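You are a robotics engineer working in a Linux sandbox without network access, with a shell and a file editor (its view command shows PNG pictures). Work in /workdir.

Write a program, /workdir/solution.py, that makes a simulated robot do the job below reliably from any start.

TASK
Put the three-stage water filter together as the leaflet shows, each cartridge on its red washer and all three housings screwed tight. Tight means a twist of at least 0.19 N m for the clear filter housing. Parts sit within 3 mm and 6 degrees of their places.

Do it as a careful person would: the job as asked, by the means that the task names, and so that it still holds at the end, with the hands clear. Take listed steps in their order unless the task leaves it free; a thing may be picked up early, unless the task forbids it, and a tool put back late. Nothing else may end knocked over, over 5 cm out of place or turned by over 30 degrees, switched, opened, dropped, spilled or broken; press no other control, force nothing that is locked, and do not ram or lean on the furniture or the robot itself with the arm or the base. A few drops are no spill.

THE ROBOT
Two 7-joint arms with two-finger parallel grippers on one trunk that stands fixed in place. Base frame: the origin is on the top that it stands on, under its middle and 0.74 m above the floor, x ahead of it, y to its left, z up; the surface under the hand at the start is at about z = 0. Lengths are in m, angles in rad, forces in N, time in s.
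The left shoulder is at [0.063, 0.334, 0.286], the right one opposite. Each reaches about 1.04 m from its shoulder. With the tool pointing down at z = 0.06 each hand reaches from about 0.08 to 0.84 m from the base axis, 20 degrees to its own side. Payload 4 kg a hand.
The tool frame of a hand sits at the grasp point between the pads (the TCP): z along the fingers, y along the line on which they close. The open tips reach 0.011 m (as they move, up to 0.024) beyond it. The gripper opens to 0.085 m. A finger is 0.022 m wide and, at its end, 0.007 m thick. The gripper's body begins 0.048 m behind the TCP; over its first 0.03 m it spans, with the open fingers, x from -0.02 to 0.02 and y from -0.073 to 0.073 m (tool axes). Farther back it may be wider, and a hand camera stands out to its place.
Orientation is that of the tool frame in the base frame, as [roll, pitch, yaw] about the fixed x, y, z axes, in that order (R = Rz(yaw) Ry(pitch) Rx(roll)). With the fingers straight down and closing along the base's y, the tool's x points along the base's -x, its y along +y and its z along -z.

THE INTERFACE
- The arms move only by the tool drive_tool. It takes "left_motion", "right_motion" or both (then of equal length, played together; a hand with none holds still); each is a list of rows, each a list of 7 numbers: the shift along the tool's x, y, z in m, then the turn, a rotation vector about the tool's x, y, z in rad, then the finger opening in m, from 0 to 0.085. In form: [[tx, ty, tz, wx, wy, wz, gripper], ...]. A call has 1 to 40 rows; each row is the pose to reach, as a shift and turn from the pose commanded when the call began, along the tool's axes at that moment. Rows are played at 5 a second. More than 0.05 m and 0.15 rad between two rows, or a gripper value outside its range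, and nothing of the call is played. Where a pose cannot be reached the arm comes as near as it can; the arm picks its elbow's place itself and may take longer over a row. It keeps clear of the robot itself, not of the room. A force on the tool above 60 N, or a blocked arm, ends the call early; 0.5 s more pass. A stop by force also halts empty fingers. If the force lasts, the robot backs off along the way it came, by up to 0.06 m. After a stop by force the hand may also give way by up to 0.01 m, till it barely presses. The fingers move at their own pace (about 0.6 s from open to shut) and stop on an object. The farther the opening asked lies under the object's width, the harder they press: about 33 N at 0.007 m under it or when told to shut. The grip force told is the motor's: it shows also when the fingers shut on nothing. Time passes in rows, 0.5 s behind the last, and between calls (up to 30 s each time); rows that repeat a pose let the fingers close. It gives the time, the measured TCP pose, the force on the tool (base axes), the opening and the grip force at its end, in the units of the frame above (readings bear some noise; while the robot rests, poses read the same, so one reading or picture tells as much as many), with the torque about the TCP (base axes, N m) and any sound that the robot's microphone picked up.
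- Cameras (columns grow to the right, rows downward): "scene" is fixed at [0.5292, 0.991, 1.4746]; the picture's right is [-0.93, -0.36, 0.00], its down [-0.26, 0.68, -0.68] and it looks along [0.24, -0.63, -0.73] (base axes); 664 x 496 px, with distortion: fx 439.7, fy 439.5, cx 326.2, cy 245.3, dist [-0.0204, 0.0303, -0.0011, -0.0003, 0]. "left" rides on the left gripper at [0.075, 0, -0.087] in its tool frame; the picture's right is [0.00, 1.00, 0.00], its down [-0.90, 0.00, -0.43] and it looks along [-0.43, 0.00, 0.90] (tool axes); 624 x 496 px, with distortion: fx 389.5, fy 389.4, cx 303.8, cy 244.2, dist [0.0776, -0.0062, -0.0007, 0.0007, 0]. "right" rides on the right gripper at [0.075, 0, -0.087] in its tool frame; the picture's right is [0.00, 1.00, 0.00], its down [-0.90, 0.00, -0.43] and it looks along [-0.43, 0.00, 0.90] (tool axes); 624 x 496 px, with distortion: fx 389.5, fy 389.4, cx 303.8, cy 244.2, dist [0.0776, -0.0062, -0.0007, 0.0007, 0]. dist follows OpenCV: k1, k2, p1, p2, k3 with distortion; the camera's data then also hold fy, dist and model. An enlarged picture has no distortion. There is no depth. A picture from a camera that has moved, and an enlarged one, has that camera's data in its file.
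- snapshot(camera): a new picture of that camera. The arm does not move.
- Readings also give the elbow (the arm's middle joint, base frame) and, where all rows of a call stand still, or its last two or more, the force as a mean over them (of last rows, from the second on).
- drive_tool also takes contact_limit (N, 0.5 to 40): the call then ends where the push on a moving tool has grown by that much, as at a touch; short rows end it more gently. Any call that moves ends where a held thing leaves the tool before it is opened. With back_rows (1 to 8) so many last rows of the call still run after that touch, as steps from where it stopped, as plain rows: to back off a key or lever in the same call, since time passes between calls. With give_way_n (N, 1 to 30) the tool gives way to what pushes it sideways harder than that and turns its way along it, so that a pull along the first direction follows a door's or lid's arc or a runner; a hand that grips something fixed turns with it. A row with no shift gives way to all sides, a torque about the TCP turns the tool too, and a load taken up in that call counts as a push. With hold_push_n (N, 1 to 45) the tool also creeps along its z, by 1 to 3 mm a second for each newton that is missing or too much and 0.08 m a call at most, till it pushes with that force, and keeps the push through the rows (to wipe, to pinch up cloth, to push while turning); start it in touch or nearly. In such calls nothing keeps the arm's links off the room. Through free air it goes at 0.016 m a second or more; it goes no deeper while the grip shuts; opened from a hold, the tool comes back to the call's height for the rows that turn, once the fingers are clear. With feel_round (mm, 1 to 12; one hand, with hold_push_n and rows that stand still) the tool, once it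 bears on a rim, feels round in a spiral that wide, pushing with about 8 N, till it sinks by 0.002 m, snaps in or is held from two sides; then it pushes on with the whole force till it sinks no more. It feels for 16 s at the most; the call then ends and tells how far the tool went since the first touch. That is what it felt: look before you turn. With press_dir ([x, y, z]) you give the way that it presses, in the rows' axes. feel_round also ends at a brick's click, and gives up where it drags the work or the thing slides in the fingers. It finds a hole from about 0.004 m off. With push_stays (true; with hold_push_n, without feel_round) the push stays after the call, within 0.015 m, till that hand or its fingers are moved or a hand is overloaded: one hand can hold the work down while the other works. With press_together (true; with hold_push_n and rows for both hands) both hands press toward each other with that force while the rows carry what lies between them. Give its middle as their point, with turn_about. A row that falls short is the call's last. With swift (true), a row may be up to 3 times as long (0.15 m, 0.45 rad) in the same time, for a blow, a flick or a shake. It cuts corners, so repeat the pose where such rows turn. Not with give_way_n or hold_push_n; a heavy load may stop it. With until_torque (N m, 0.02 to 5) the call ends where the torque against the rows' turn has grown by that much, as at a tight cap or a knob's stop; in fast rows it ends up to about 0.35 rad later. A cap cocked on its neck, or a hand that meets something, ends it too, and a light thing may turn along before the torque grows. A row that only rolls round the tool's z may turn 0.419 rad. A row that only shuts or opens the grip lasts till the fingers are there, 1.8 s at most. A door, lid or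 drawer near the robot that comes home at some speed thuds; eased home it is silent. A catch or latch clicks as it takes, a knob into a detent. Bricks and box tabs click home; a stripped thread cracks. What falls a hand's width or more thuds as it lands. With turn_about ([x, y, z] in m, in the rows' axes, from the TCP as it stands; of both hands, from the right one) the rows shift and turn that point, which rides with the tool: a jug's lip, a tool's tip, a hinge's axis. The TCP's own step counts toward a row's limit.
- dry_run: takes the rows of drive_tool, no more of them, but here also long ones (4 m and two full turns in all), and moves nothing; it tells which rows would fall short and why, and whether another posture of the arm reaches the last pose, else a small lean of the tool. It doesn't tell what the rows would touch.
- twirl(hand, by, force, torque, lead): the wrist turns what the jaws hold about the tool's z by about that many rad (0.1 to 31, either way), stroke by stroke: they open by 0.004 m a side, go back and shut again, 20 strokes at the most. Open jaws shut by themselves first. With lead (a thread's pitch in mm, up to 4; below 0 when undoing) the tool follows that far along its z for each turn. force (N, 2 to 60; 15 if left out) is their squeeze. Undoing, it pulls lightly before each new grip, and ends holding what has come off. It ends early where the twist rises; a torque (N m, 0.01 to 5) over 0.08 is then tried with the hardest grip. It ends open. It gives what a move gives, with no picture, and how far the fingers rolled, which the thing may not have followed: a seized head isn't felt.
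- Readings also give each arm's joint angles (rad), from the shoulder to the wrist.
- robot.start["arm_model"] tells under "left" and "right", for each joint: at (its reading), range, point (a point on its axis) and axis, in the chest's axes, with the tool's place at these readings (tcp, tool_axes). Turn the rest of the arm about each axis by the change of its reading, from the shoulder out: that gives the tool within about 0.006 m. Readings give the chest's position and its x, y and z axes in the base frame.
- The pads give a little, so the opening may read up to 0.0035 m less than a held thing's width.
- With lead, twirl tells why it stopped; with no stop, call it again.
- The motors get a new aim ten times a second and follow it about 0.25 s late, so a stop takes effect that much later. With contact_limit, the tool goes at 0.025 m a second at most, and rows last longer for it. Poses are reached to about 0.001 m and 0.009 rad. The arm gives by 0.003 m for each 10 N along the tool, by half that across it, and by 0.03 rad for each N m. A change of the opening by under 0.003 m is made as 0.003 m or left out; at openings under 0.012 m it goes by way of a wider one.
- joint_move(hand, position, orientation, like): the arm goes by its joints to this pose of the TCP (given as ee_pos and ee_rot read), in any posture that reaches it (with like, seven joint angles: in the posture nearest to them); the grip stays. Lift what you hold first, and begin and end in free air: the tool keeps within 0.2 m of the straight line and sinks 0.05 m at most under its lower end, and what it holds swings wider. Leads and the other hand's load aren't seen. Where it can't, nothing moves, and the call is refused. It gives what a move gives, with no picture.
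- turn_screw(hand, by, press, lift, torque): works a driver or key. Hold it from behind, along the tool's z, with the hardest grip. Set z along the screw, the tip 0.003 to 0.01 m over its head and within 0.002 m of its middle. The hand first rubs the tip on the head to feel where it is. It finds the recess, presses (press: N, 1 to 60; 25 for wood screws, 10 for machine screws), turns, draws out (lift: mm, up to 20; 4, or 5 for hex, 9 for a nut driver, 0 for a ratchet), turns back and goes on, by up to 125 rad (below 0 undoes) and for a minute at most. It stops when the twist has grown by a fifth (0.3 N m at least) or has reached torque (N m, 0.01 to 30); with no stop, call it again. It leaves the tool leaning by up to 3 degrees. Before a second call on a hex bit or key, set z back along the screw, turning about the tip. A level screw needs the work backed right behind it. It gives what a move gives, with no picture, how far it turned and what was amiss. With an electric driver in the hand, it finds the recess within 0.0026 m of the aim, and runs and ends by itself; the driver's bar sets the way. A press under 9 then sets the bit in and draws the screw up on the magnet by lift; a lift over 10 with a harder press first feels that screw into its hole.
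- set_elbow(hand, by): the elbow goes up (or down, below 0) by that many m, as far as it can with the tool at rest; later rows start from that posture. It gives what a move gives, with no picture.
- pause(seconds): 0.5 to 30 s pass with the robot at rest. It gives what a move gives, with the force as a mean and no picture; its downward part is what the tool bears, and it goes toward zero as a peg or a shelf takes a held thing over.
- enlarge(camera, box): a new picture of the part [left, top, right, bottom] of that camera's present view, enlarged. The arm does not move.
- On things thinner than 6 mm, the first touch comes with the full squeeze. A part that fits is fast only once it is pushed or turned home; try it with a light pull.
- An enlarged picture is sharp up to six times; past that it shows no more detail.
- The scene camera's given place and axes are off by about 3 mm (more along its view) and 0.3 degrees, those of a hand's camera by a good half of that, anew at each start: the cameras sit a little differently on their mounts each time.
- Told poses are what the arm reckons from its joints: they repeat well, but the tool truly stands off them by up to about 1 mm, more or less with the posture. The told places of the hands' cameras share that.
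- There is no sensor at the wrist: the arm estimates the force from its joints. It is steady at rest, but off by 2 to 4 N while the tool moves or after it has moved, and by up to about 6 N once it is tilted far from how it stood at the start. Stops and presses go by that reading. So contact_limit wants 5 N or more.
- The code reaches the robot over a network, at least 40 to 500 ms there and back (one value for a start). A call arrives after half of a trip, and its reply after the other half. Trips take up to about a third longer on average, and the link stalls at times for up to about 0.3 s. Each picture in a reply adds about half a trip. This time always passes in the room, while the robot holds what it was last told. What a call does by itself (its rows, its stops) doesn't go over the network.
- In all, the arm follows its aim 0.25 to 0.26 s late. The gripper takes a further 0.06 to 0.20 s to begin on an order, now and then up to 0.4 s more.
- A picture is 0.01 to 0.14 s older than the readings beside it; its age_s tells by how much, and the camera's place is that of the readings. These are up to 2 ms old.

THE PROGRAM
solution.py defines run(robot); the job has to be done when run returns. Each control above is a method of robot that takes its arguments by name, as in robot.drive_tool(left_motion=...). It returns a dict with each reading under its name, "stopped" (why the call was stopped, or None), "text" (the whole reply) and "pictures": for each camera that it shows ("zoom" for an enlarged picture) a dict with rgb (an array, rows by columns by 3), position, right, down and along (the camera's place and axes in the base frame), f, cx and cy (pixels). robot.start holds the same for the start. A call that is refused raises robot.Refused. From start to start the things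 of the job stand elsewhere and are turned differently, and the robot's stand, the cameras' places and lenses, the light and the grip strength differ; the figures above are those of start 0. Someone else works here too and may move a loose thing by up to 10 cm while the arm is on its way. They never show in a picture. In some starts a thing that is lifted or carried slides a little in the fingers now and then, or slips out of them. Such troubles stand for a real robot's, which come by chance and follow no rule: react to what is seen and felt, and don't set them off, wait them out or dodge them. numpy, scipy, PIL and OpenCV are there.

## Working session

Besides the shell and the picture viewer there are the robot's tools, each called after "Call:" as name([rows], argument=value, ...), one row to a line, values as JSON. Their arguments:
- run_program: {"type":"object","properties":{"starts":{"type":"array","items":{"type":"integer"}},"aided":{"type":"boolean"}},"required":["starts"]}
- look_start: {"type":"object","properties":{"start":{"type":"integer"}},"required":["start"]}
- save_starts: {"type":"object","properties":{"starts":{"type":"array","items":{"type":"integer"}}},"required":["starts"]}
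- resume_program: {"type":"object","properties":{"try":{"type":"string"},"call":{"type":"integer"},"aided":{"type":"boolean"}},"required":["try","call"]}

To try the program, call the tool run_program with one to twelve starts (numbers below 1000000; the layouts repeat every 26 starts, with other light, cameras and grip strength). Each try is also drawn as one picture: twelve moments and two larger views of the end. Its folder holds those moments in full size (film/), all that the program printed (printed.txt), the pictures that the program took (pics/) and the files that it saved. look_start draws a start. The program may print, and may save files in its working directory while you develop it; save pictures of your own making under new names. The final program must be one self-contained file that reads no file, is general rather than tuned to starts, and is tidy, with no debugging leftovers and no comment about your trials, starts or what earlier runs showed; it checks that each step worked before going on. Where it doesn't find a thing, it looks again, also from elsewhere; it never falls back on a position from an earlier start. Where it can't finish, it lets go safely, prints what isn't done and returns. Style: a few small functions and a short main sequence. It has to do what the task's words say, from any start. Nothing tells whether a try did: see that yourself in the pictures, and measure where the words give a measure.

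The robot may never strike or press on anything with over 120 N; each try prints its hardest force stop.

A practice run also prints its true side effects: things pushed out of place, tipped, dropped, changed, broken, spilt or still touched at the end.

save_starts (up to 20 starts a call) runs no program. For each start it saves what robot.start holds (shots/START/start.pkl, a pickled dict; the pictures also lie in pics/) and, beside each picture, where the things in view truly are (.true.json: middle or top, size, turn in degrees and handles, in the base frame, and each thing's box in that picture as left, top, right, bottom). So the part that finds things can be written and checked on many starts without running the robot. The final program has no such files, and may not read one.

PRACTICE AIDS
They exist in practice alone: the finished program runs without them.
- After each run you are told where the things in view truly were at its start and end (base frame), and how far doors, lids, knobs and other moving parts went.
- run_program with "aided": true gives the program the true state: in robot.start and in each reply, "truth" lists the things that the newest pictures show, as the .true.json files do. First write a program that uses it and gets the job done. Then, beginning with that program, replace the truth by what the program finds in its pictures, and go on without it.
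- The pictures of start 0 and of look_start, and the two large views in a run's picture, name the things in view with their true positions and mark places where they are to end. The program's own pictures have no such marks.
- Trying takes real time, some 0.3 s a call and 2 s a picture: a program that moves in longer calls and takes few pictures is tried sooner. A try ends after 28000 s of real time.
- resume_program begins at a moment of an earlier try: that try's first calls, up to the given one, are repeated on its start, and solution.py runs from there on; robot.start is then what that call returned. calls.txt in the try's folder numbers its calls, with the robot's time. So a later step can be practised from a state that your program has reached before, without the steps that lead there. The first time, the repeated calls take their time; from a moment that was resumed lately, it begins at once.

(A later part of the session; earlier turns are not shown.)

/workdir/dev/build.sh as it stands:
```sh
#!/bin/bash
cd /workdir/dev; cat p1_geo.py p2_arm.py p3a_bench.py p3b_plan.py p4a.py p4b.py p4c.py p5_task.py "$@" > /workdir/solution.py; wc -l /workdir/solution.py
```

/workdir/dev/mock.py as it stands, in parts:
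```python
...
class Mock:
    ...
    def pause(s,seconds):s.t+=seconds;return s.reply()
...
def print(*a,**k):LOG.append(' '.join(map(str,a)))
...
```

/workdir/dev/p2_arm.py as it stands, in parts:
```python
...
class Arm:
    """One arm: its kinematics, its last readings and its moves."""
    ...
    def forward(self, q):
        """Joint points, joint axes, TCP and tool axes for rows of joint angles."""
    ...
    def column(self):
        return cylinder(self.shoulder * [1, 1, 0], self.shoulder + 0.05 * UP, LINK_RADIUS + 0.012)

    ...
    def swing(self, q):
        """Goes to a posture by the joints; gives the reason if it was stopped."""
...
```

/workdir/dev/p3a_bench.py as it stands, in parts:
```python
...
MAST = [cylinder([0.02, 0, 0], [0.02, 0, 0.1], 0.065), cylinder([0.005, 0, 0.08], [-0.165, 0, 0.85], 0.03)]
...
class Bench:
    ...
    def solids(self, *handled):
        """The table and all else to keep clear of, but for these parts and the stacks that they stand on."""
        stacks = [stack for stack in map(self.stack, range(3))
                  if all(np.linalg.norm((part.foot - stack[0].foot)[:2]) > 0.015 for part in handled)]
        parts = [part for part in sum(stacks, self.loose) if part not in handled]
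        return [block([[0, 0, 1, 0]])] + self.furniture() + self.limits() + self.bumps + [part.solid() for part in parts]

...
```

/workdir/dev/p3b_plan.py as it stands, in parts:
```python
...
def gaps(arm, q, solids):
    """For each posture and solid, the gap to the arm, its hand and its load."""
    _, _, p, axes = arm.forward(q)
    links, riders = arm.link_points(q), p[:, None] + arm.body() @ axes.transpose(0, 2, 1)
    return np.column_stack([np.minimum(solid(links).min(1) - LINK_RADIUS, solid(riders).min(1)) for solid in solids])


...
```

```bash
cd /workdir/runs && show(){ grep -v '^ *$' $1/printed.txt | grep -v '^      ' | cut -c1-260; }; show 024_start22 | sed -n '/DROP/,$p' | head -60; echo; grep -h SWING 024_*/printed.txt | cut -c1-300
```

```text
259   DROP 0.12 [5.4 2.1 0. ]
260   SOUND heard: thud
262 TROUBLE in ('check', 'black cartridge', 1) dropped on purpose
Trying again: dropped on purpose.
341 bench 12 [ 234.2 -183.2  -93.7] 
341 == black cartridge right lying to [246.1  48.5   4. ] tilt 75 cost 0.8 2.1
388   see black cartridge 0.58 False [-0.2  0.1 -1.3] tilt 90 vs 88.3
390   see black cartridge 0.66 False [-0.4  0.7 -1.8] tilt 90 vs 91.8
395   lower short 0.5 [ 0.1  0.1 -0.5]
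407 SWING OFF right [-27.3   4.6  24.    0.8 -37.1 -22.6  15.6]
418 SWING refused: it found no way there; nothing moved right [2.508, 0.656, -0.105, 1.23, 0.539, 1.578, -0.717] [2.616, 1.412, 0.69, 1.488, 0.754, 1.379, -1.947] [1.189, 0.164, 1.143, 1.475, -0.148, 1.595, -0.052] 0.04
432    peek black cartridge 0.50 moved [ 0.4 -0.8  6.9] err [ 0.6  0.2 -2.1] tilt 93 vs 94.3
438   lower short 3.0 [-0.7  0.4 -0.5]
440 TROUBLE in ('peek', 'black cartridge', None) the right arm was stopped on its way (refused: it found no way there; nothing moved)
Trying again: the right arm was stopped on its way (refused: it found no way there; nothing moved).
521 bench 12 [ 233.9 -182.9  -93.7] 
521 == black cartridge right lying to [246.1  48.5   4. ] tilt 75 cost 0.7 2.1
566   see black cartridge 0.57 False [ 0.5  0.9 -0.4] tilt 90 vs 90.3
568   see black cartridge 0.64 False [ 0.4  0.  -2.2] tilt 90 vs 91.7
572   lower short -0.5 [-0.3  0.3 -1.2]
586 SWING OFF right [-27.5   4.5  24.1   0.9 -37.3 -22.8  15.7]
597 SWING refused: it found no way there; nothing moved right [2.503, 0.658, -0.115, 1.229, 0.543, 1.583, -0.716] [2.616, 1.413, 0.69, 1.488, 0.754, 1.379, -1.947] [1.182, 0.164, 1.133, 1.475, -0.147, 1.593, -0.056] 0.04
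611    peek black cartridge 0.48 moved [-0.4  0.8  5.6] err [ 0.6  0.4 -1.5] tilt 90 vs 91.4
617   lower short 2.8 [-1.4 -0.8  2.1]
620 TROUBLE in ('peek', 'black cartridge', None) the right arm was stopped on its way (refused: it found no way there; nothing moved)
Trying again: the right arm was stopped on its way (refused: it found no way there; nothing moved).
703 bench 12 [ 234.1 -182.9  -93.8] 
703 == black cartridge right lying to [246.1  48.5   4. ] tilt 75 cost 0.7 2.1
747   see black cartridge 0.56 False [ 0.1  0.1 -1.6] tilt 90 vs 89.3
749   see black cartridge 0.65 False [ 0.3  0.1 -2. ] tilt 90 vs 90.8
754   lower short -0.4 [-1.1 -0.2 -0.9]
768 SWING OFF right [ -86.2   34.2   57.9    1.3 -121.2  -16.8   67.4]
768 SWING refused: it found no way there; nothing moved right [0.782, -0.271, 1.056, 1.119, -0.827, 1.578, 1.215] [2.355, -0.491, -0.397, 1.042, 0.784, 1.809, 0.294] [1.194, 0.164, 1.152, 1.477, -0.15, 1.595, -0.052] 0.04
775    peek black cartridge 0.53 moved [-0.1  0.1  8.2] err [ 0.3  0.5 -1.5] tilt 95 vs 96.5
781   lower short 3.8 [ 0.6 -0.5  0.7]
784 TROUBLE in ('peek', 'black cartridge', None) the right arm was stopped on its way (refused: it found no way there; nothing moved)
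Trying again: the right arm was stopped on its way (refused: it found no way there; nothing moved).
865 bench 12 [ 233.6 -183.2  -93.6] 
865 == black cartridge right lying to [246.1  48.5   4. ] tilt 75 cost 0.7 2.1
892   see black cartridge 0.56 False [-1.1  1.1 -1.7] tilt 90 vs 94.6
894   see black cartridge 0.65 False [-0.4  0.4 -1.8] tilt 90 vs 91.2
898   lower short 0.2 [-0.1  0.   0.3]
910 SWING OFF right [-27.    4.1  23.9   0.7 -36.8 -22.7  15.3]
921 SWING refused: it found no way there; nothing moved right [2.494, 0.658, -0.126, 1.229, 0.546, 1.581, -0.723] [2.615, 1.412, 0.689, 1.488, 0.754, 1.379, -1.947] [1.155, 0.164, 1.108, 1.471, -0.147, 1.599, -0.054] 0.04
936    peek black cartridge 0.45 moved [ 0.3 -0.7  8.3] err [-0.   0.6 -1.5] tilt 91 vs 92.7
941   lower short 4.6 [-0.9 -1.2  0.9]
944 TROUBLE in ('peek', 'black cartridge', None) the right arm was stopped on its way (refused: it found no way there; nothing moved)
Trying again: the right arm was stopped on its way (refused: it found no way there; nothing moved).
1025 bench 12 [ 233.9 -182.9  -93.8] 
1025 == black cartridge right lying to [246.1  48.5   4. ] tilt 75 cost 0.7 2.1
1067   see black cartridge 0.55 False [-0.2  1.7  1.3] tilt 90 vs 89.2
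1069   see black cartridge 0.64 False [ 0.2  0.2 -1.6] tilt 90 vs 91.1
1074   lower short -0.9 [-0.6  0.   0.2]
1088 SWING OFF right [ -90.    35.2   56.4    1.8 -122.9  -16.6   68.5]
1088 SWING refused: it found no way there; nothing moved right [0.726, -0.253, 1.033, 1.126, -0.855, 1.59, 1.227] [2.367, -0.489, -0.393, 1.04, 0.787, 1.816, 0.286] [1.175, 0.162, 1.129, 1.475, -0.148, 1.597, -0.052] 0.04
1096    peek black cartridge 0.53 moved [ 0.  -0.   6.9] err [-0.7  0.9 -0.6] tilt 90 vs 91.8
1101   lower short 3.3 [-1.2  0.2  0.9]
1104 TROUBLE in ('peek', 'black cartridge', None) the right arm was stopped on its way (refused: it found no way there; nothing moved)
Giving up: the right arm was stopped on its way (refused: it found no way there; nothing moved). Not done: fitting the black cartridge of stage 2, fitting the orange cartridge of stage 3, fitting the housing of stage 3, fitting the housing of stage 2, fitting 
1108 LOW {}

407 SWING OFF right [-27.3   4.6  24.    0.8 -37.1 -22.6  15.6]
418 SWING refused: it found no way there; nothing moved right [2.508, 0.656, -0.105, 1.23, 0.539, 1.578, -0.717] [2.616, 1.412, 0.69, 1.488, 0.754, 1.379, -1.947] [1.189, 0.164, 1.143, 1.475, -0.148, 1.595, -0.052] 0.04
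586 SWING OFF right [-27.5   4.5  24.1   0.9 -37.3 -22.8  15.7]
597 SWING refused: it found no way there; nothing moved right [2.503, 0.658, -0.115, 1.229, 0.543, 1.583, -0.716] [2.616, 1.413, 0.69, 1.488, 0.754, 1.379, -1.947] [1.182, 0.164, 1.133, 1.475, -0.147, 1.593, -0.056] 0.04
768 SWING OFF right [ -86.2   34.2   57.9    1.3 -121.2  -16.8   67.4]
768 SWING refused: it found no way there; nothing moved right [0.782, -0.271, 1.056, 1.119, -0.827, 1.578, 1.215] [2.355, -0.491, -0.397, 1.042, 0.784, 1.809, 0.294] [1.194, 0.164, 1.152, 1.477, -0.15, 1.595, -0.052] 0.04
910 SWING OFF right [-27.    4.1  23.9   0.7 -36.8 -22.7  15.3]
921 SWING refused: it found no way there; nothing moved right [2.494, 0.658, -0.126, 1.229, 0.546, 1.581, -0.723] [2.615, 1.412, 0.689, 1.488, 0.754, 1.379, -1.947] [1.155, 0.164, 1.108, 1.471, -0.147, 1.599, -0.054] 0.04
1088 SWING OFF right [ -90.    35.2   56.4    1.8 -122.9  -16.6   68.5]
1088 SWING refused: it found no way there; nothing moved right [0.726, -0.253, 1.033, 1.126, -0.855, 1.59, 1.227] [2.367, -0.489, -0.393, 1.04, 0.787, 1.816, 0.286] [1.175, 0.162, 1.129, 1.475, -0.148, 1.597, -0.052] 0.04
53 SWING OFF right [12.1 -0.5 12.4  0.6 -0.1 -0.2  0.2]
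106 SWING OFF right [-11.3   0.4 -11.5  -0.3   0.2  -0.   -0.1]
323 SWING OFF right [12.1 -0.1 12.4  0.1 -0.2  0.3  0.5]
56 SWING OFF right [12.2 -0.3 12.4  0.3 -0.1  0.3  0.2]
864 SWING OFF right [ -9.9   0.2 -10.2  -0.2   0.2  -0.   -0.6]
985 SWING refused: it found no way there; nothing moved right [-1.51, 0.576, 0.049, 2.004, -0.3, 1.328, -0.192] [-1.639, 0.433, -0.601, 2.029, -0.156, 1.433, 2.644] [1.314, 0.34, 1.127, 1.33, -0.309, 1.655, 1.335] 0.05
1105 SWING refused: it found no way there; nothing moved right [-1.477, 0.557, 0.056, 2.044, -0.321, 1.307, -0.187] [-1.639, 0.433, -0.601, 2.029, -0.156, 1.433, 2.644] [1.255, 0.374, 1.197, 1.354, -0.347, 1.637, -1.677] 0.06
1171 SWING OFF right [12.1 -0.4 12.6  0.3 -0.4  0.2  0.5]
1214 SWING refused: it found no way there; nothing moved right [-1.463, 0.56, 0.051, 2.042, -0.332, 1.304, -0.199] [-1.639, 0.433, -0.601, 2.029, -0.156, 1.433, 2.644] [1.208, 0.342, 1.093, 1.354, -0.302, 1.62, 2.84] 0.06
1280 SWING OFF right [12.4 -0.5 12.6  0.4 -0.1 -0.1  0.3]
1324 SWING refused: it found no way there; nothing moved right [-1.457, 0.559, 0.054, 2.047, -0.339, 1.302, -0.204] [-1.639, 0.433, -0.601, 2.029, -0.156, 1.433, 2.644] [1.258, 0.372, 1.197, 1.356, -0.346, 1.637, -1.681] 0.06
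1390 SWING OFF right [12.  -0.3 12.2  0.4 -0.1  0.  -0.1]
1434 SWING refused: it found no way there; nothing moved right [-1.459, 0.552, 0.054, 2.054, -0.342, 1.295, -0.206] [-1.639, 0.433, -0.601, 2.029, -0.156, 1.433, 2.644] [1.215, 0.346, 1.107, 1.354, -0.305, 1.621, 2.843] 0.06
1501 SWING OFF right [12.1 -0.3 12.7  0.3 -0.4  0.2  0.6]
1545 SWING refused: it found no way there; nothing moved right [-1.466, 0.552, 0.045, 2.059, -0.346, 1.288, -0.204] [-1.639, 0.433, -0.601, 2.029, -0.156, 1.433, 2.644] [1.246, 0.37, 1.182, 1.354, -0.342, 1.635, -1.686] 0.06
318 SWING OFF left [11.1 -0.4 11.5  0.4 -0.5 -0.1  0.3]
537 SWING refused: it found no way there; nothing moved left [1.319, 0.548, 0.138, 1.061, -0.017, 1.157, -2.644] [1.344, 0.857, -0.012, 0.827, -0.252, 1.045, -0.575] [0.944, -0.476, 1.127, 1.616, -2.71, -1.73, 1.775] 0.07
602 SWING OFF left [10.9 -0.1 11.   0.1 -0.3  0.2  0.2]
683 SWING OFF left [-13.5   0.3 -13.7  -0.4   0.2  -0.1  -0.4]
740 SWING OFF left [10.2 -0.1 10.3  0.1 -0.3  0.2  0.3]
996 SWING OFF right [-11.3   0.3 -12.1  -0.3   0.4   0.1  -0.7]
```

```bash
cd /workdir/runs && show(){ grep -v '^ *$' $1/printed.txt | grep -v '^      ' | cut -c1-200; }; show 024_start23 | sed -n '/DROP/,$p' | grep -v "lower short -\?0\.[0-9]"
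```

```text
264   DROP 0.06 [4.6 6.4 0. ]
266 TROUBLE in ('check', 'orange cartridge', 2) dropped on purpose
Trying again: dropped on purpose.
323 SWING OFF right [12.1 -0.1 12.4  0.1 -0.2  0.3  0.5]
341 bench 12 [ 200.  -179.2  -90.1] 
341 == orange cartridge right lying to [175.2 185.5  24. ] tilt 30 cost 0.5 1.1
381   see orange cartridge 0.55 False [ 2.6 -2.4  3.8] tilt 102 vs 111.2
383   see orange cartridge 0.53 False [ 1.9 -1.6  1. ] tilt 102 vs 109.0
402    peek orange cartridge 0.39 moved [16.5 -0.1 -1.6] err [13.8  0.1  1.5] tilt 83 vs 82.5
406   lower short 1.0 [-1.2 -2.7  0.6]
408 == orange cartridge right lying to [225.2 185.5   4. ] tilt 45 cost 0.6 0.2
427   see orange cartridge 0.85 False [0.7 0.4 2.3] tilt 90 vs 86.6
427 == orange cartridge right lying to [225.2 185.5   4. ] tilt 45 cost 0.3 0.2
439   see orange cartridge 0.86 False [-0.5  0.8 -1.1] tilt 90 vs 96.0
440   see orange cartridge 0.87 False [0.2 0.6 1.3] tilt 90 vs 89.2
444   lower short 3.7 [-1.5 -1.8  7.6]
459    peek orange cartridge 0.24 moved [ 1.4 -0.4  2.2] err [ 1.8 -0.9  1.9]
463   lower short 5.7 [-0.7 -0.6 -1. ]
466 == orange cartridge left  to [ 199.9 -239.2   57. ] tilt 20 cost 0.6 0.6
481   see orange cartridge 0.95 True [0.1 0.3 0. ]
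482   see orange cartridge 0.99 True [0.  0.4 0. ]
500    peek orange cartridge 0.84 moved [0.2 0.8 4.6] err [0.4 0.9 0.3]
500    peek washer 0.70 moved [0.4 1.  0. ] err [ 0.2  0.8 -0.5]
504   lower short 2.5 [0.6 1.4 2.5]
506    check orange cartridge 0.94 moved [-0.8 -0.9  0. ] err [0.4 0.9 0. ]
506 == housing right  to [ 199.4 -239.1   49. ] tilt 30 cost 1.5 0.5
521   see housing 0.77 True [-0.1  1.2  0. ]
522   see housing 0.78 True [0.1 0.8 0. ]
538    peek housing 0.69 moved [0.2 0.4 1.9] err [-1.5 -1.6 -2.3]
538    peek orange cartridge 0.82 moved [-0.1 -0.8  0. ] err [0.3 0.  0. ]
550    check housing 0.59 moved [-0.2 -0.5  0. ] err [-0.9 -1.5 -0. ]
550   strokes left 90 tilt 0
563    screw housing 0.63 moved [1.  1.1 0. ] err [ 0.2 -0.4 -0. ]
563    screw orange cartridge 0.83 moved [ 0.3 -0.4  0. ] err [ 0.5 -0.8  0. ]
644   screwed 18.85 /-8 /-19 /-8 /1 /-2 /-7 /-11 /-5 /-13 /1 /-11 /1 o-17 o-3 o3 o-6 20 15 35 27 32 39
644   height 41.67 0.62 [ 0.5 -0.8  1.7]
644 == housing right  to [ 200.6 -154.8   49. ] tilt 20 cost 0.2 0.3
654   see housing 0.90 True [-0.   0.6  0. ]
656   see housing 0.92 True [-0.   0.5  0. ]
668    peek housing 0.69 moved [0.2 0.7 4.1] err [-0.5 -0.1  0.4]
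668    peek black cartridge 0.74 moved [-1.4  0.2  0. ] err [-0.8 -0.6  0. ]
677   lower short 2.0 [-3.9 -3.6  5.2]
680    check housing 0.80 moved [-0.2 -0.2  0. ] err [ 0.  -0.7 -0. ]
680   strokes left 150 tilt 0
692    screw housing 0.77 moved [0.5 0.4 0. ] err [ 0.5 -0.3 -0. ]
692    screw black cartridge 0.75 moved [ 0.7 -0.4  0. ] err [ 0.2 -0.7  0. ]
764   screwed 18.87 /-7 /-10 /13 /2 /-4 /-3 /4 /19 o6 o-14 o-3 o-14 18 25 33 30 41 55 71
764   height 41.3 0.66 [ 1.2 -0.7  1.3]
764 == housing right  to [200.3 -69.7  49. ] tilt 20 cost 0.2 0.4
772   see housing 0.94 True [0.2 0.9 0. ]
774   see housing 0.91 True [0.3 0.6 0. ]
780   DROP 0.09 [-12.2  -8.5   0. ]
781   SOUND heard: thud
782 TROUBLE in ('check', 'housing', 0) dropped on purpose
Trying again: dropped on purpose.
857 bench 12 [ 200.4 -179.1  -89.9] 
857 == housing right lying to [ 181.9 -537.7   32. ] tilt 45 cost 0.6 0.4
896   see housing 0.32 False [-0.9  0.5 -4.3] tilt 90 vs 82.4
897   see housing 0.26 False [ 1.   1.3 -3.6] tilt 90 vs 82.9
906    peek housing 0.31 moved [-1.3 -1.4 14.5] err [-1.2 -2.   1.4] tilt 97 vs 95.8
915   lower short 4.3 [-0.7 -1.3  0.8]
915    put housing 0.30 moved [-2.5 -2.5  4.7] err [-4.8 -4.4  0.9] tilt 88 vs 88.2
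932   FEEL [ 0.1 -1.3 -3.2] False
935 == housing right lying to [ 135.3 -556.8    4. ] tilt 45 cost 0.6 0.4
947   see housing 0.66 False [ -7.2  -3.3 -12. ] tilt 90 vs 103.4
947 == housing right lying to [ 135.3 -556.8    4. ] tilt 45 cost 2.6 0.5
962   see housing 0.86 False [-0.1 -1.9 -3.7] tilt 90 vs 93.3
963   see housing 0.95 False [-0.2 -0.9 -2.6] tilt 90 vs 92.6
967   lower short 1.2 [-1.4 -4.4  5.3]
980    peek housing 0.93 moved [-0.3 -0.   3.6] err [-3.6  0.4 -0.9] tilt 2 vs 1.9
989   lower short 2.6 [-2.  -1.2  2.6]
991 == housing right  to [200.2 -69.1  49. ] tilt 20 cost 0.1 0.4
1000   see housing 0.93 True [-0.1  0.7  0. ]
1002   see housing 0.89 True [0.1 0.4 0. ]
1017    peek housing 0.61 moved [-0.   1.2  4.6] err [0.2 0.3 0.8]
1017    peek white cartridge 0.72 moved [-1.2 -0.3  0. ] err [ 0.  -0.5  0. ]
1026   lower short 3.0 [-2.5 -2.8  2.5]
1028    check housing 0.86 moved [-0.6  0.   0. ] err [ 0.4 -0.4  0. ]
1028   strokes right 150 tilt 0
1032    screw housing 0.71 moved [-0.4  0.2  0. ] err [-0.  -0.2  0. ]
1032    screw white cartridge 0.73 moved [1. 0. 0.] err [-0.1 -0.2  0. ]
1102   screwed 18.86 /-15 /-18 /-9 /-10 /-13 /-6 /-13 /7 o-17 o-19 o-20 o-18 8 1 6 8 21 26
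1102   height 43.61 0.43 [ 0.9 -0.2  3.6]
The filter is assembled.
1104 LOW {}
```

```bash
cd /workdir/runs && show(){ grep -v '^ *$' $1/printed.txt | grep -v '^      ' | cut -c1-150; }; show 024_start24 | sed -n '/DROP/,$p' | grep -v "lower short -\?[0-2]\.[0-9]\|True \[\|check \|screw [a-z]" | head -48; echo; show 024_start25 | sed -n '/DROP/,$p' | grep -v "lower short -\?[0-2]\.[0-9]\|True \[\|  check \|screw [a-z]"
```

```text
239   DROP 0.1 [-9.4 -3.7  0. ]
241 TROUBLE in ('check', 'black cartridge', 1) dropped on purpose
Trying again: dropped on purpose.
314 bench 12 [ 192.3 -173.7  -90.8] 
314 == black cartridge right lying to [224.4 115.4   4. ] tilt 60 cost 3.0 2.1
368   see black cartridge 0.77 False [-0.2  0.9  1. ] tilt 90 vs 90.7
370   see black cartridge 0.81 False [-0.2  1.   0.1] tilt 90 vs 91.0
385    peek black cartridge 0.48 moved [-4.3  7.4  6.1] err [-2.8  3.7  1.4] tilt 1 vs 4.5
390   lower short 3.7 [-2.4  3.9  5.9]
393 == black cartridge left  to [ 192.7 -148.7   57. ] tilt 10 cost 0.7 0.5
426    peek black cartridge 0.81 moved [-0.2 -0.1  5.1] err [1.5 0.1 1.2]
426    peek washer 0.70 moved [1.1 1.9 0. ] err [ 0.8  0.1 -0.5]
433 == orange cartridge left  to [ 191.8 -232.5   57. ] tilt 20 cost 0.6 0.6
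463    peek orange cartridge 0.87 moved [0.1 0.2 5.4] err [0.5 1.3 1.1]
463    peek washer 0.70 moved [0.4 0.1 0. ] err [ 0.2  0.6 -0.5]
467   lower short 3.1 [-2.5  3.2  4.8]
470 == housing right  to [ 192.3 -232.4   49. ] tilt 30 cost 0.5 0.5
488   DROP 0.09 [ 10.1 -12.4   0. ]
491 TROUBLE in ('check', 'housing', 2) dropped on purpose
Trying again: dropped on purpose.
565 bench 12 [ 192.5 -173.9  -90.7] 
565 == housing right  to [ 191.7 -233.9   49. ] tilt 30 cost 0.2 0.5
611 STOPPED stopped in row 4 (right hand): the held thing left the tool; the commanded pose is now the
611 TROUBLE in ('peek', 'housing', 2) the right hand was stopped (stopped in row 4 (right hand): the held thing left the tool; the commanded pose is n
Trying again: the right hand was stopped (stopped in row 4 (right hand): the held thing left the tool; the commanded pose is now the measured one).
684 bench 12 [ 191.8 -173.9  -90.4] 
684 == housing right  to [ 191.4 -233.9   49. ] tilt 30 cost 0.2 0.5
711    peek housing 0.70 moved [0.3 0.4 3.4] err [-0.7 -0.4 -0.9]
711    peek orange cartridge 0.80 moved [0.8 0.7 0. ] err [ 0.2 -0.2 -0. ]
722   strokes left 60 tilt 0
839   screwed 18.85 /11 /11 /8 /8 /-2 /16 /15 /12 /8 /-6 /2 /12 /7 /0 /1 /-13 /3 /15 o5 o4 o7 o11 34 32 38 38 33 84 149
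839   height 44.17 0.59 [-0.  -0.9  4.2]
839 == housing right  to [ 192.6 -147.9   49. ] tilt 20 cost 0.2 0.4
864 SWING OFF right [ -9.9   0.2 -10.2  -0.2   0.2  -0.   -0.6]
865    peek housing 0.71 moved [ 0.  -0.3  2.2] err [-0.4 -0.9 -1.8]
865    peek black cartridge 0.72 moved [0.3 0.1 0. ] err [-0.1  0.2 -0. ]
876   strokes left 150 tilt 0
963   screwed 18.89 /11 /7 /2 /3 /12 /12 /21 /23 o15 o7 o4 o11 39 37 40 36 77 91 75
963   height 42.13 0.67 [-0.2 -1.   2.1]
963 == housing right lying to [ 196.6 -447.2    4. ] tilt 45 cost 0.6 0.4
976   see housing 0.85 False [-0.  -0.1 -1.6] tilt 90 vs 90.7
978   see housing 0.77 False [-0.3 -0.6 -0.8] tilt 90 vs 90.4
985 SWING refused: it found no way there; nothing moved right [-1.51, 0.576, 0.049, 2.004, -0.3, 1.328, -0.192] [-1.639, 0.433, -0.601, 2.029, -0.156,
988    peek housing 0.32 moved [ -9.1 -23.5  46.6] err [ -7.9 -21.8  21.3] tilt 88 vs 107.6
995   lower short 47.7 [0.9 2.  1.6]
995    put housing 0.28 moved [-2.8 -7.5  1. ] err [ -8.1 -22.3  28.5] tilt 72 vs 85.3
1003   FEEL [  0.6  -0.6 -28.8] True
1003 TROUBLE in ('put', 'housing') the housing does not go into its place

254   DROP 0.1 [ 3.8 -1.   0. ]
256   SOUND heard: thud
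257 TROUBLE in ('check', 'black cartridge', 1) dropped on purpose
Trying again: dropped on purpose.
318 SWING OFF left [11.1 -0.4 11.5  0.4 -0.5 -0.1  0.3]
362 bench 16 [ 201.1 -191.6  -90.6] 
362 == black cartridge right lying to [285.3  51.9   4. ] tilt 75 cost 1.4 1.6
421   see black cartridge 0.47 False [-0.4 -1.2 -4.1] tilt 90 vs 93.6
423   see black cartridge 0.39 False [-0.8  0.3 -0.4] tilt 90 vs 90.4
447    peek black cartridge 0.87 moved [-0.   0.   5.5] err [-0.2  0.3  0.9]
452   lower short 3.0 [ 1.4 -4.   2.4]
455 == black cartridge left  to [ 201.3 -166.6   57. ] tilt 0 cost 0.4 0.5
485    peek black cartridge 0.81 moved [ 0.1 -0.1  4.3] err [ 0.6 -0.3 -0.2]
485    peek washer 0.75 moved [-1.1 -0.6  0. ] err [ 0.2 -0.2 -0.5]
493 == orange cartridge left  to [ 200.3 -252.2   57. ] tilt 10 cost 0.7 0.7
520    peek orange cartridge 0.89 moved [0.1 0.5 4.6] err [0.3 0.6 0.4]
520    peek washer 0.74 moved [0.1 1.2 0. ] err [ 0.4 -0.  -0.5]
527 == housing left  to [ 201.1 -251.5   49. ] tilt 30 cost 1.2 0.2
537 SWING refused: it found no way there; nothing moved left [1.319, 0.548, 0.138, 1.061, -0.017, 1.157, -2.644] [1.344, 0.857, -0.012, 0.827, -0.252,
537 TROUBLE in ('pick', 'housing') the left arm was stopped on its way (refused: it found no way there; nothing moved)
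Trying again: the left arm was stopped on its way (refused: it found no way there; nothing moved).
602 SWING OFF left [10.9 -0.1 11.   0.1 -0.3  0.2  0.2]
644 bench 16 [ 201.5 -191.4  -90.5] 
644 == housing right  to [ 200.9 -251.4   49. ] tilt 30 cost 0.8 0.6
665   DROP 0.11 [-4.4  1.3  0. ]
666   SOUND heard: thud
668 TROUBLE in ('check', 'housing', 2) dropped on purpose
Trying again: dropped on purpose.
683 SWING OFF left [-13.5   0.3 -13.7  -0.4   0.2  -0.1  -0.4]
740 SWING OFF left [10.2 -0.1 10.3  0.1 -0.3  0.2  0.3]
784 bench 16 [ 201.3 -191.   -90.6] 
784 == housing right  to [ 200.6 -251.    49. ] tilt 30 cost 0.6 0.6
816    peek housing 0.73 moved [0.9 0.9 5.7] err [1.5 1.1 1.8]
816    peek orange cartridge 0.79 moved [ 0.1 -1.1  0. ] err [-0.2 -0.1  0. ]
825   lower short 3.8 [-0.8  1.6 -0.2]
828   strokes left 90 tilt 0
956   screwed 18.85 /-2 /-1 /-4 /-9 /-7 /-5 /-4 /1 /-1 /6 /-6 /14 o-14 o-10 o-2 o0 14 26 31 22 33 62
956   height 39.12 0.65 [-0.5  0.9 -0.9]
956 == housing right  to [ 200.5 -166.1   49. ] tilt 20 cost 0.2 0.3
996 SWING OFF right [-11.3   0.3 -12.1  -0.3   0.4   0.1  -0.7]
997    peek housing 0.62 moved [0.2 0.7 3.7] err [ 0.4 -0.2 -0.9]
997    peek black cartridge 0.74 moved [ 0.8 -1.1  0. ] err [ 0.3 -0.2  0. ]
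1009   strokes left 150 tilt 0
1104   screwed 18.86 /0 /15 /-5 /-1 /-4 /-1 /-1 /7 o2 o-7 o-12 o-6 15 26 29 23 34 26 111
1104   height 39.81 0.53 [ 0.1 -0.7 -0.2]
1104 == housing right  to [202.1 -82.7  49. ] tilt 10 cost 0.2 0.4
1132    peek housing 0.72 moved [0.2 0.6 1.6] err [-0.6 -0.6 -2.1]
1132    peek white cartridge 0.72 moved [-1.1  0.5  0. ] err [-0.   0.7  0. ]
1144   strokes left 150 tilt 0
1238   screwed 18.9 /-1 /-5 /-1 /3 /1 /-4 /-4 /19 o3 o8 o0 o12 26 18 36 38 38 74 128
1238   height 44.09 0.39 [-2.  -0.9  4.1]
The filter is assembled.
1242 LOW {}
```

```bash
cd /workdir/dev && head -c 1500 ../runs/024_start22/calls.txt; grep -n "refus" ../runs/024_start2[245]/calls.txt | cut -c1-250 | head; cat > k1.py <<'E'
from mock import *
from builtins import print
C=[(22,'right',[2.508,0.656,-0.105,1.23,0.539,1.578,-0.717],[2.616,1.412,0.69,1.488,0.754,1.379,-1.947],[1.189,0.164,1.143,1.475,-0.148,1.595,-0.052],.04),
(22,'right',[0.782,-0.271,1.056,1.119,-0.827,1.578,1.215],[2.355,-0.491,-0.397,1.042,0.784,1.809,0.294],[1.194,0.164,1.152,1.477,-0.15,1.595,-0.052],.04),
(24,'right',[-1.51,0.576,0.049,2.004,-0.3,1.328,-0.192],[-1.639,0.433,-0.601,2.029,-0.156,1.433,2.644],[1.314,0.34,1.127,1.33,-0.309,1.655,1.335],.055),
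(25,'left',[1.319,0.548,0.138,1.061,-0.017,1.157,-2.644],[1.344,0.857,-0.012,0.827,-0.252,1.045,-0.575],[0.944,-0.476,1.127,1.616,-2.71,-1.73,1.775],.066)]
for n,s,a,b,o,w in C:
    m=Mock(n);arms=[Arm(m,'left'),Arm(m,'right')];arms[0].other,arms[1].other=arms[::-1];arm=arms[s=='right'];arm.width=w
    Q=np.linspace(a,b,6);P,_,tcp,ax=arm.forward(Q)
    print(n,s,'range',arm.low,arm.high) if n==25 else 0
    G=gaps(arm,Q,MAST+[arm.column()]+arm.other.solids(np.array(o)))
    for i in range(6):print('  tcp',tcp[i],'z',ax[i,:,2],'elb',P[i,3],'wr',P[i,5],'gaps',G[i])
E
python3 k1.py
```

```text
1 1.1 s drive_tool
2 2.5 s drive_tool
3 3.6 s drive_tool
4 5.8 s joint_move
5 6.1 s snapshot
6 11.7 s joint_move
7 12.1 s snapshot
8 17.8 s joint_move
9 18.1 s snapshot
10 23.8 s joint_move
11 24.1 s snapshot
12 25.4 s drive_tool
13 27.6 s joint_move
14 29.8 s joint_move
15 30.1 s snapshot
16 35.8 s joint_move
17 36.1 s snapshot
18 41.9 s joint_move
19 42.2 s snapshot
20 48.0 s joint_move
21 48.3 s snapshot
22 56.9 s drive_tool
23 59.9 s joint_move
24 60.2 s snapshot
25 65.9 s joint_move
26 66.2 s snapshot
27 72.0 s joint_move
28 72.3 s snapshot
29 78.0 s joint_move
30 78.3 s snapshot
31 109.9 s drive_tool
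32 115.3 s joint_move
33 115.6 s snapshot
34 117.4 s drive_tool
35 117.8 s snapshot
36 119.0 s drive_tool
37 120.9 s drive_tool
38 122.3 s drive_tool
39 124.3 s drive_tool
40 126.3 s joint_move
41 127.6 s drive_tool
42 127.9 s snapshot
43 129.3 s drive_tool
44 130.3 s drive_tool
45 133.2 s drive_tool
46 134.5 s drive_tool
47 136.3 s drive_tool
48 136.6 s snapshot
49 140.2 s joint_move
50 142.8 s joint_move
51 144.2 s drive_tool
52 147.1 s joint_move
53 149.9 s joint_move
54 152.8 s joint_move
55 153.1 s snapshot
56 154.9 s drive_tool
57 155.3 s snapshot
58 156.5 s drive_tool
59 158.6 s drive_tool
60 160.0 s drive_tool
61 161.8 s drive_tool
62 163.8 s joint_move
63 166.9 s joint_move
64 168.1 s drive_tool
65 168.4 s snapshot
66 169.6 s drive_tool
67 170.7 s drive_tool
68 173.4 s drive_tool
69 174.7 s drive_tool
70 176.3 s drive_tool
71 176.6 s snapshot
72 178.5 s drive_tool
  tcp [-0.259  0.049  0.262] z [ 0.471  0.251 -0.846] elb [-0.143 -0.174  0.62 ] wr [-0.405 -0.028  0.523] gaps [0.241 0.089 0.189 0.326 0.326 0.383 0.53 ]
  tcp [-0.201  0.084  0.198] z [ 0.656  0.228 -0.72 ] elb [-0.186 -0.151  0.576] wr [-0.404  0.014  0.421] gaps [0.168 0.09  0.186 0.261 0.267 0.393 0.52 ]
  tcp [-0.134  0.11   0.153] z [ 0.808  0.211 -0.55 ] elb [-0.224 -0.133  0.527] wr [-0.385  0.045  0.323] gaps [0.107 0.094 0.186 0.204 0.221 0.415 0.47 ]
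  tcp [-0.067  0.129  0.13 ] z [ 0.917  0.204 -0.344] elb [-0.255 -0.122  0.471] wr [-0.35   0.065  0.237] gaps [0.07  0.069 0.189 0.148 0.184 0.446 0.418]
  tcp [-0.005  0.143  0.129] z [ 0.971  0.208 -0.115] elb [-0.28  -0.116  0.411] wr [-0.306  0.078  0.165] gaps [0.063 0.05  0.193 0.102 0.148 0.452 0.368]
  tcp [0.045 0.154 0.147] z [0.967 0.221 0.122] elb [-0.296 -0.115  0.348] wr [-0.255  0.085  0.11 ] gaps [0.054 0.041 0.2   0.074 0.125 0.439 0.319]
  tcp [ 0.412 -0.287  0.746] z [ 0.573  0.726 -0.38 ] elb [-0.01  -0.412  0.693] wr [ 0.234 -0.512  0.864] gaps [0.54  0.327 0.206 0.659 0.525 0.432 0.397]
  tcp [ 0.331 -0.159  0.705] z [ 0.271  0.765 -0.584] elb [ 0.009 -0.446  0.687] wr [ 0.247 -0.396  0.886] gaps [0.551 0.355 0.203 0.585 0.383 0.317 0.287]
  tcp [ 0.229 -0.098  0.685] z [ 0.118  0.693 -0.711] elb [ 0.043 -0.474  0.681] wr [ 0.192 -0.313  0.905] gaps [0.56  0.284 0.201 0.498 0.297 0.262 0.252]
  tcp [ 0.134 -0.087  0.691] z [ 0.095  0.672 -0.734] elb [ 0.091 -0.491  0.673] wr [ 0.105 -0.295  0.918] gaps [0.561 0.199 0.198 0.479 0.259 0.252 0.295]
  tcp [ 0.056 -0.111  0.723] z [ 0.068  0.765 -0.641] elb [ 0.148 -0.49   0.665] wr [ 0.035 -0.348  0.921] gaps [0.566 0.156 0.196 0.517 0.275 0.281 0.366]
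  tcp [ 0.002 -0.168  0.776] z [-0.076  0.894 -0.441] elb [ 0.206 -0.468  0.656] wr [ 0.026 -0.444  0.912] gaps [0.558 0.165 0.194 0.593 0.346 0.353 0.445]
  tcp [ 0.15  -0.522  0.154] z [ 0.255  0.662 -0.705] elb [ 0.069 -0.559  0.639] wr [ 0.071 -0.727  0.373] gaps [0.438 0.447 0.11  0.749 0.59  0.583 0.555]
  tcp [ 0.166 -0.507  0.17 ] z [ 0.22   0.688 -0.692] elb [ 0.062 -0.548  0.645] wr [ 0.098 -0.72   0.384] gaps [0.442 0.438 0.116 0.743 0.581 0.575 0.551]
  tcp [ 0.178 -0.491  0.186] z [ 0.176  0.706 -0.686] elb [ 0.056 -0.537  0.652] wr [ 0.124 -0.71   0.398] gaps [0.429 0.429 0.115 0.731 0.573 0.567 0.532]
  tcp [ 0.187 -0.475  0.201] z [ 0.123  0.716 -0.687] elb [ 0.051 -0.526  0.658] wr [ 0.149 -0.697  0.413] gaps [0.413 0.42  0.093 0.714 0.564 0.559 0.511]
  tcp [ 0.193 -0.459  0.215] z [ 0.064  0.717 -0.694] elb [ 0.046 -0.514  0.664] wr [ 0.173 -0.681  0.43 ] gaps [0.404 0.411 0.082 0.7   0.554 0.551 0.504]
  tcp [ 0.196 -0.444  0.228] z [-0.     0.706 -0.708] elb [ 0.042 -0.502  0.669] wr [ 0.196 -0.663  0.447] gaps [0.399 0.402 0.075 0.697 0.545 0.543 0.484]
25 left range [-3.054 -2.199 -3.054  0.035 -3.054 -2.042 -3.054] [3.054 2.199 3.054 2.531 3.054 2.042 3.054]
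  tcp [ 0.284 -0.278  0.346] z [ 0.182 -0.327 -0.927] elb [0.12  0.118 0.645] wr [ 0.228 -0.177  0.633] gaps [0.357 0.182 0.192 0.103 0.116 0.247 0.159]
  tcp [ 0.26  -0.311  0.327] z [ 0.123 -0.356 -0.926] elb [0.124 0.097 0.63 ] wr [ 0.222 -0.201  0.614] gaps [0.343 0.174 0.19  0.082 0.089 0.229 0.107]
  tcp [ 0.235 -0.342  0.308] z [ 0.062 -0.381 -0.922] elb [0.128 0.077 0.615] wr [ 0.216 -0.224  0.594] gaps [0.339 0.165 0.189 0.072 0.071 0.212 0.058]
  tcp [ 0.21  -0.371  0.289] z [-0.001 -0.404 -0.915] elb [0.131 0.057 0.598] wr [ 0.21  -0.246  0.572] gaps [0.337 0.157 0.187 0.064 0.061 0.198 0.04 ]
  tcp [ 0.183 -0.398  0.27 ] z [-0.066 -0.425 -0.903] elb [0.134 0.039 0.58 ] wr [ 0.204 -0.266  0.55 ] gaps [0.344 0.149 0.186 0.039 0.047 0.189 0.041]
  tcp [ 0.157 -0.422  0.252] z [-0.131 -0.443 -0.887] elb [0.137 0.021 0.561] wr [ 0.198 -0.285  0.526] gaps [0.349 0.142 0.186 0.023 0.028 0.184 0.004]
```

```bash
cd /workdir/dev && awk '$2>974 && $2<997' ../runs/024_start24/calls.txt; cat > /tmp/x.py <<'E'


def run(robot):
    arms = [Arm(robot, "left"), Arm(robot, "right")]; arms[0].other, arms[1].other = arms[::-1]; arm = arms[1]
    np.set_printoptions(precision=2, suppress=True, linewidth=200)
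    a = arm.q.copy(); b = np.array([-1.639, 0.433, -0.601, 2.029, -0.156, 1.433, 2.644]); print(a, arm.width)
    def go(name, q):
        r = arm.swing(q); print(name, r, arm.q - q if not r else "", arm.p); return r
    go("full", b)
    for s in np.linspace(0, 1, 9)[1:]:
        go(f"{s:.2f}", a + s * (b - a))
    go("back", a)
    go("half", (a + b) / 2)
    go("rest", b)
    go("half", (a + b) / 2)
    go("back", a)
    c = b.copy(); c[6] = a[6]
    go("no roll", c)
    go("roll", b)
    print(robot.pause(seconds=0.5)["text"][:300])
E
./build.sh /tmp/x.py
```

```text
509 976.1 s joint_move
510 976.3 s snapshot
511 977.6 s drive_tool
512 977.7 s snapshot
513 978.7 s drive_tool
514 982.3 s drive_tool
515 983.6 s drive_tool
516 985.2 s drive_tool
517 986.5 s drive_tool
518 988.0 s joint_move
519 988.1 s snapshot
520 989.4 s drive_tool
521 990.2 s drive_tool
522 995.1 s drive_tool
523 995.2 s snapshot
1084 /workdir/solution.py
```

Call:
resume_program(try="runs/024_start24", call=516)

```text
start 24: the program ran to its end; ended at 1032 s after 17 calls; force stops 0; side effects: filter housing0 is still touched; picture: runs/025_start24/film.png
truly, at the start (base frame, m): water filter base middle [0.193, -0.172, 0.106], turned -91.0 degrees; red sealing washer middle [0.132, 0.115, 0.016], turned -90.0 degrees; white sediment cartridge middle [0.225, 0.115, 0.054], turned -90.0 degrees; black carbon cartridge middle [0.225, 0.045, 0.054], turned -90.0 degrees; orange resin cartridge middle [0.225, 0.185, 0.054], turned -90.0 degrees; clear filter housing middle [0.196, -0.446, 0.065], turned -102.0 degrees; clear filter housing middle [0.272, -0.526, 0.065], turned -102.0 degrees; clear filter housing middle [0.171, -0.568, 0.065], turned -102.0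 degrees; water filter leaflet middle [0.487, -0.194, 0.133], turned -88.0 degrees; housing tray middle [0.228, -0.516, 0.007], turned -102.0 degrees; rack crank middle [0.3, 0.39, 0.492], turned to 0.0 degrees (shut 0.0, open 1080.0)
truly, at the end (base frame, m): water filter base middle [0.193, -0.172, 0.106], turned -91.0 degrees; red sealing washer middle [0.192, -0.232, 0.055], turned 69.0 degrees; white sediment cartridge middle [0.194, -0.063, 0.107], turned -90.0 degrees; black carbon cartridge middle [0.193, -0.148, 0.107], turned -8.0 degrees; orange resin cartridge middle [0.192, -0.233, 0.107], turned 32.0 degrees; clear filter housing middle [0.197, -0.442, 0.187], turned 144.0 degrees; clear filter housing middle [0.192, -0.232, 0.101], turned -21.0 degrees; clear filter housing middle [0.193, -0.147, 0.101], turned 16.0 degrees; housing tray middle [0.228, -0.517, 0.007], turned -102.0 degrees; water filter leaflet middle [0.487, -0.194, 0.133], turned -88.0 degrees
truly, parts that move: rack crank turns from 0 (shut) to 1080 (open) degrees: 0 at the start, 0 to 0 on the way, 0 at the end
[-1.51  0.58  0.05  2.   -0.3   1.33 -0.19] 0.0547
full refused: it found no way there; nothing moved  [ 0.15 -0.52  0.15]
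0.12 None [-0.03  0.   -0.04  0.    0.01 -0.01 -0.02] [ 0.16 -0.51  0.16]
0.25 None [ 0.02 -0.    0.03  0.   -0.01  0.    0.01] [ 0.17 -0.5   0.17]
0.38 None [-0.01 -0.   -0.01  0.    0.   -0.   -0.  ] [ 0.18 -0.49  0.18]
0.50 None [-0.01 -0.   -0.01  0.    0.   -0.   -0.01] [ 0.18 -0.48  0.19]
0.62 None [ 0.   -0.    0.01  0.   -0.    0.    0.01] [ 0.19 -0.47  0.2 ]
0.75 None [-0.02  0.   -0.03  0.    0.01 -0.   -0.01] [ 0.19 -0.46  0.21]
0.88 None [-0.01  0.01 -0.01 -0.    0.    0.   -0.  ] [ 0.19 -0.45  0.22]
1.00 None [-0.01  0.   -0.02 -0.    0.   -0.   -0.01] [ 0.2  -0.44  0.23]
back refused: it found no way there; nothing moved  [ 0.2  -0.44  0.23]
half None [ 0.03 -0.01  0.04  0.   -0.01  0.    0.02] [ 0.18 -0.48  0.19]
rest None [-0.  0. -0.  0. -0.  0. -0.] [ 0.2  -0.44  0.23]
half None [ 0.03 -0.01  0.04  0.   -0.01  0.01  0.02] [ 0.18 -0.48  0.19]
back None [ 0.03  0.    0.04  0.   -0.01  0.01  0.02] [ 0.15 -0.52  0.15]
no roll None [ 0.04 -0.01  0.06  0.   -0.02  0.    0.02] [ 0.2  -0.44  0.23]
roll None [ 0. -0.  0.  0. -0.  0.  0.] [ 0.2  -0.44  0.23]
time: 1032.3
left_ee_pos: [0.4092, 0.1101, 0.396]
left_ee_rot: [-3.14, 0.0, -1.573]
left_force: [-2.2, -0.8, -2.0]
left_mean force: [-2.19, -0.85, -1.99]
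left_wrist_torque: [-0.06, -0.21, 0.0]
left_width: 0.0659
left_grip_force: 0.1
left_joint angles: [1.314, 0.34, 1.124, 1.328, -0.307, 1.655, 1.332
```

```bash
cd /workdir/runs && cat 020_*/printed.txt 021_*/printed.txt 023_*/printed.txt 024_*/printed.txt | grep -E "^[0-9]+ +(peek|put) " | awk '{k=$2" "$3; s=($4=="cartridge")?$5:$4; a[k]=a[k]" "s} END{for(k in a)print k,a[k]}' | python3 -c "
import sys
for l in sys.stdin:
    w=l.split();v=sorted(map(float,w[2:]));print(w[:2],len(v),v[:14])"; cat 020_*/printed.txt 021_*/printed.txt 023_*/printed.txt 024_*/printed.txt | grep -E "^[0-9]+ +(see|check|screw) " | awk '{k=$2" "$3; s=($4=="cartridge")?$5:$4; a[k]=a[k]" "s} END{for(k in a)print k,a[k]}' | python3 -c "
import sys
for l in sys.stdin:
    w=l.split();v=sorted(map(float,w[2:]));print(w[:2],len(v),v[:10])"
```

```text
['peek', 'housing'] 32 [0.15, 0.15, 0.18, 0.2, 0.21, 0.31, 0.32, 0.54, 0.58, 0.61, 0.61, 0.62, 0.62, 0.62]
['peek', 'washer'] 72 [0.34, 0.34, 0.34, 0.35, 0.36, 0.36, 0.37, 0.39, 0.39, 0.39, 0.4, 0.42, 0.47, 0.48]
['put', 'housing'] 8 [0.28, 0.3, 0.5, 0.54, 0.58, 0.65, 0.65, 0.67]
['put', 'black'] 3 [0.75, 0.81, 0.83]
['peek', 'black'] 24 [0.45, 0.48, 0.48, 0.5, 0.53, 0.53, 0.63, 0.66, 0.72, 0.72, 0.72, 0.72, 0.74, 0.74]
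['put', 'white'] 4 [0.48, 0.65, 0.67, 0.68]
['peek', 'orange'] 19 [0.24, 0.39, 0.53, 0.53, 0.57, 0.61, 0.73, 0.73, 0.78, 0.79, 0.8, 0.8, 0.8, 0.81]
['put', 'washer'] 14 [0.3, 0.31, 0.32, 0.32, 0.33, 0.34, 0.37, 0.4, 0.48, 0.48, 0.6, 0.67, 0.71, 0.76]
['peek', 'white'] 20 [0.49, 0.49, 0.62, 0.64, 0.65, 0.65, 0.67, 0.69, 0.7, 0.7, 0.71, 0.72, 0.72, 0.74]
['put', 'orange'] 2 [0.84, 0.85]
['peek', 'socket'] 42 [0.42, 0.46, 0.47, 0.53, 0.54, 0.54, 0.54, 0.55, 0.56, 0.58, 0.58, 0.59, 0.59, 0.62]
['see', 'orange'] 25 [0.53, 0.55, 0.85, 0.86, 0.87, 0.92, 0.92, 0.93, 0.94, 0.94]
['see', 'black'] 44 [0.39, 0.47, 0.55, 0.56, 0.56, 0.57, 0.58, 0.64, 0.64, 0.65]
['screw', 'white'] 7 [0.7, 0.72, 0.73, 0.73, 0.78, 0.81, 0.84]
['check', 'housing'] 23 [0.5, 0.51, 0.52, 0.56, 0.57, 0.58, 0.59, 0.59, 0.61, 0.63]
['check', 'black'] 9 [0.84, 0.87, 0.89, 0.89, 0.9, 0.9, 0.9, 0.91, 0.92]
['see', 'washer'] 86 [0.66, 0.66, 0.66, 0.67, 0.68, 0.69, 0.69, 0.69, 0.7, 0.7]
['check', 'orange'] 8 [0.85, 0.86, 0.86, 0.88, 0.91, 0.92, 0.92, 0.94]
['screw', 'housing'] 24 [0.54, 0.62, 0.63, 0.63, 0.63, 0.65, 0.65, 0.65, 0.66, 0.67]
['see', 'housing'] 75 [0.26, 0.32, 0.61, 0.63, 0.64, 0.65, 0.65, 0.66, 0.67, 0.69]
['screw', 'orange'] 9 [0.7, 0.7, 0.72, 0.74, 0.74, 0.76, 0.79, 0.8, 0.83]
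['see', 'white'] 26 [0.75, 0.75, 0.78, 0.78, 0.78, 0.78, 0.78, 0.78, 0.79, 0.79]
['check', 'washer'] 42 [0.67, 0.67, 0.68, 0.68, 0.69, 0.69, 0.69, 0.7, 0.7, 0.7]
['screw', 'black'] 8 [0.59, 0.65, 0.68, 0.74, 0.74, 0.75, 0.75, 0.76]
['check', 'white'] 13 [0.73, 0.79, 0.84, 0.85, 0.86, 0.87, 0.87, 0.9, 0.9, 0.91]
```

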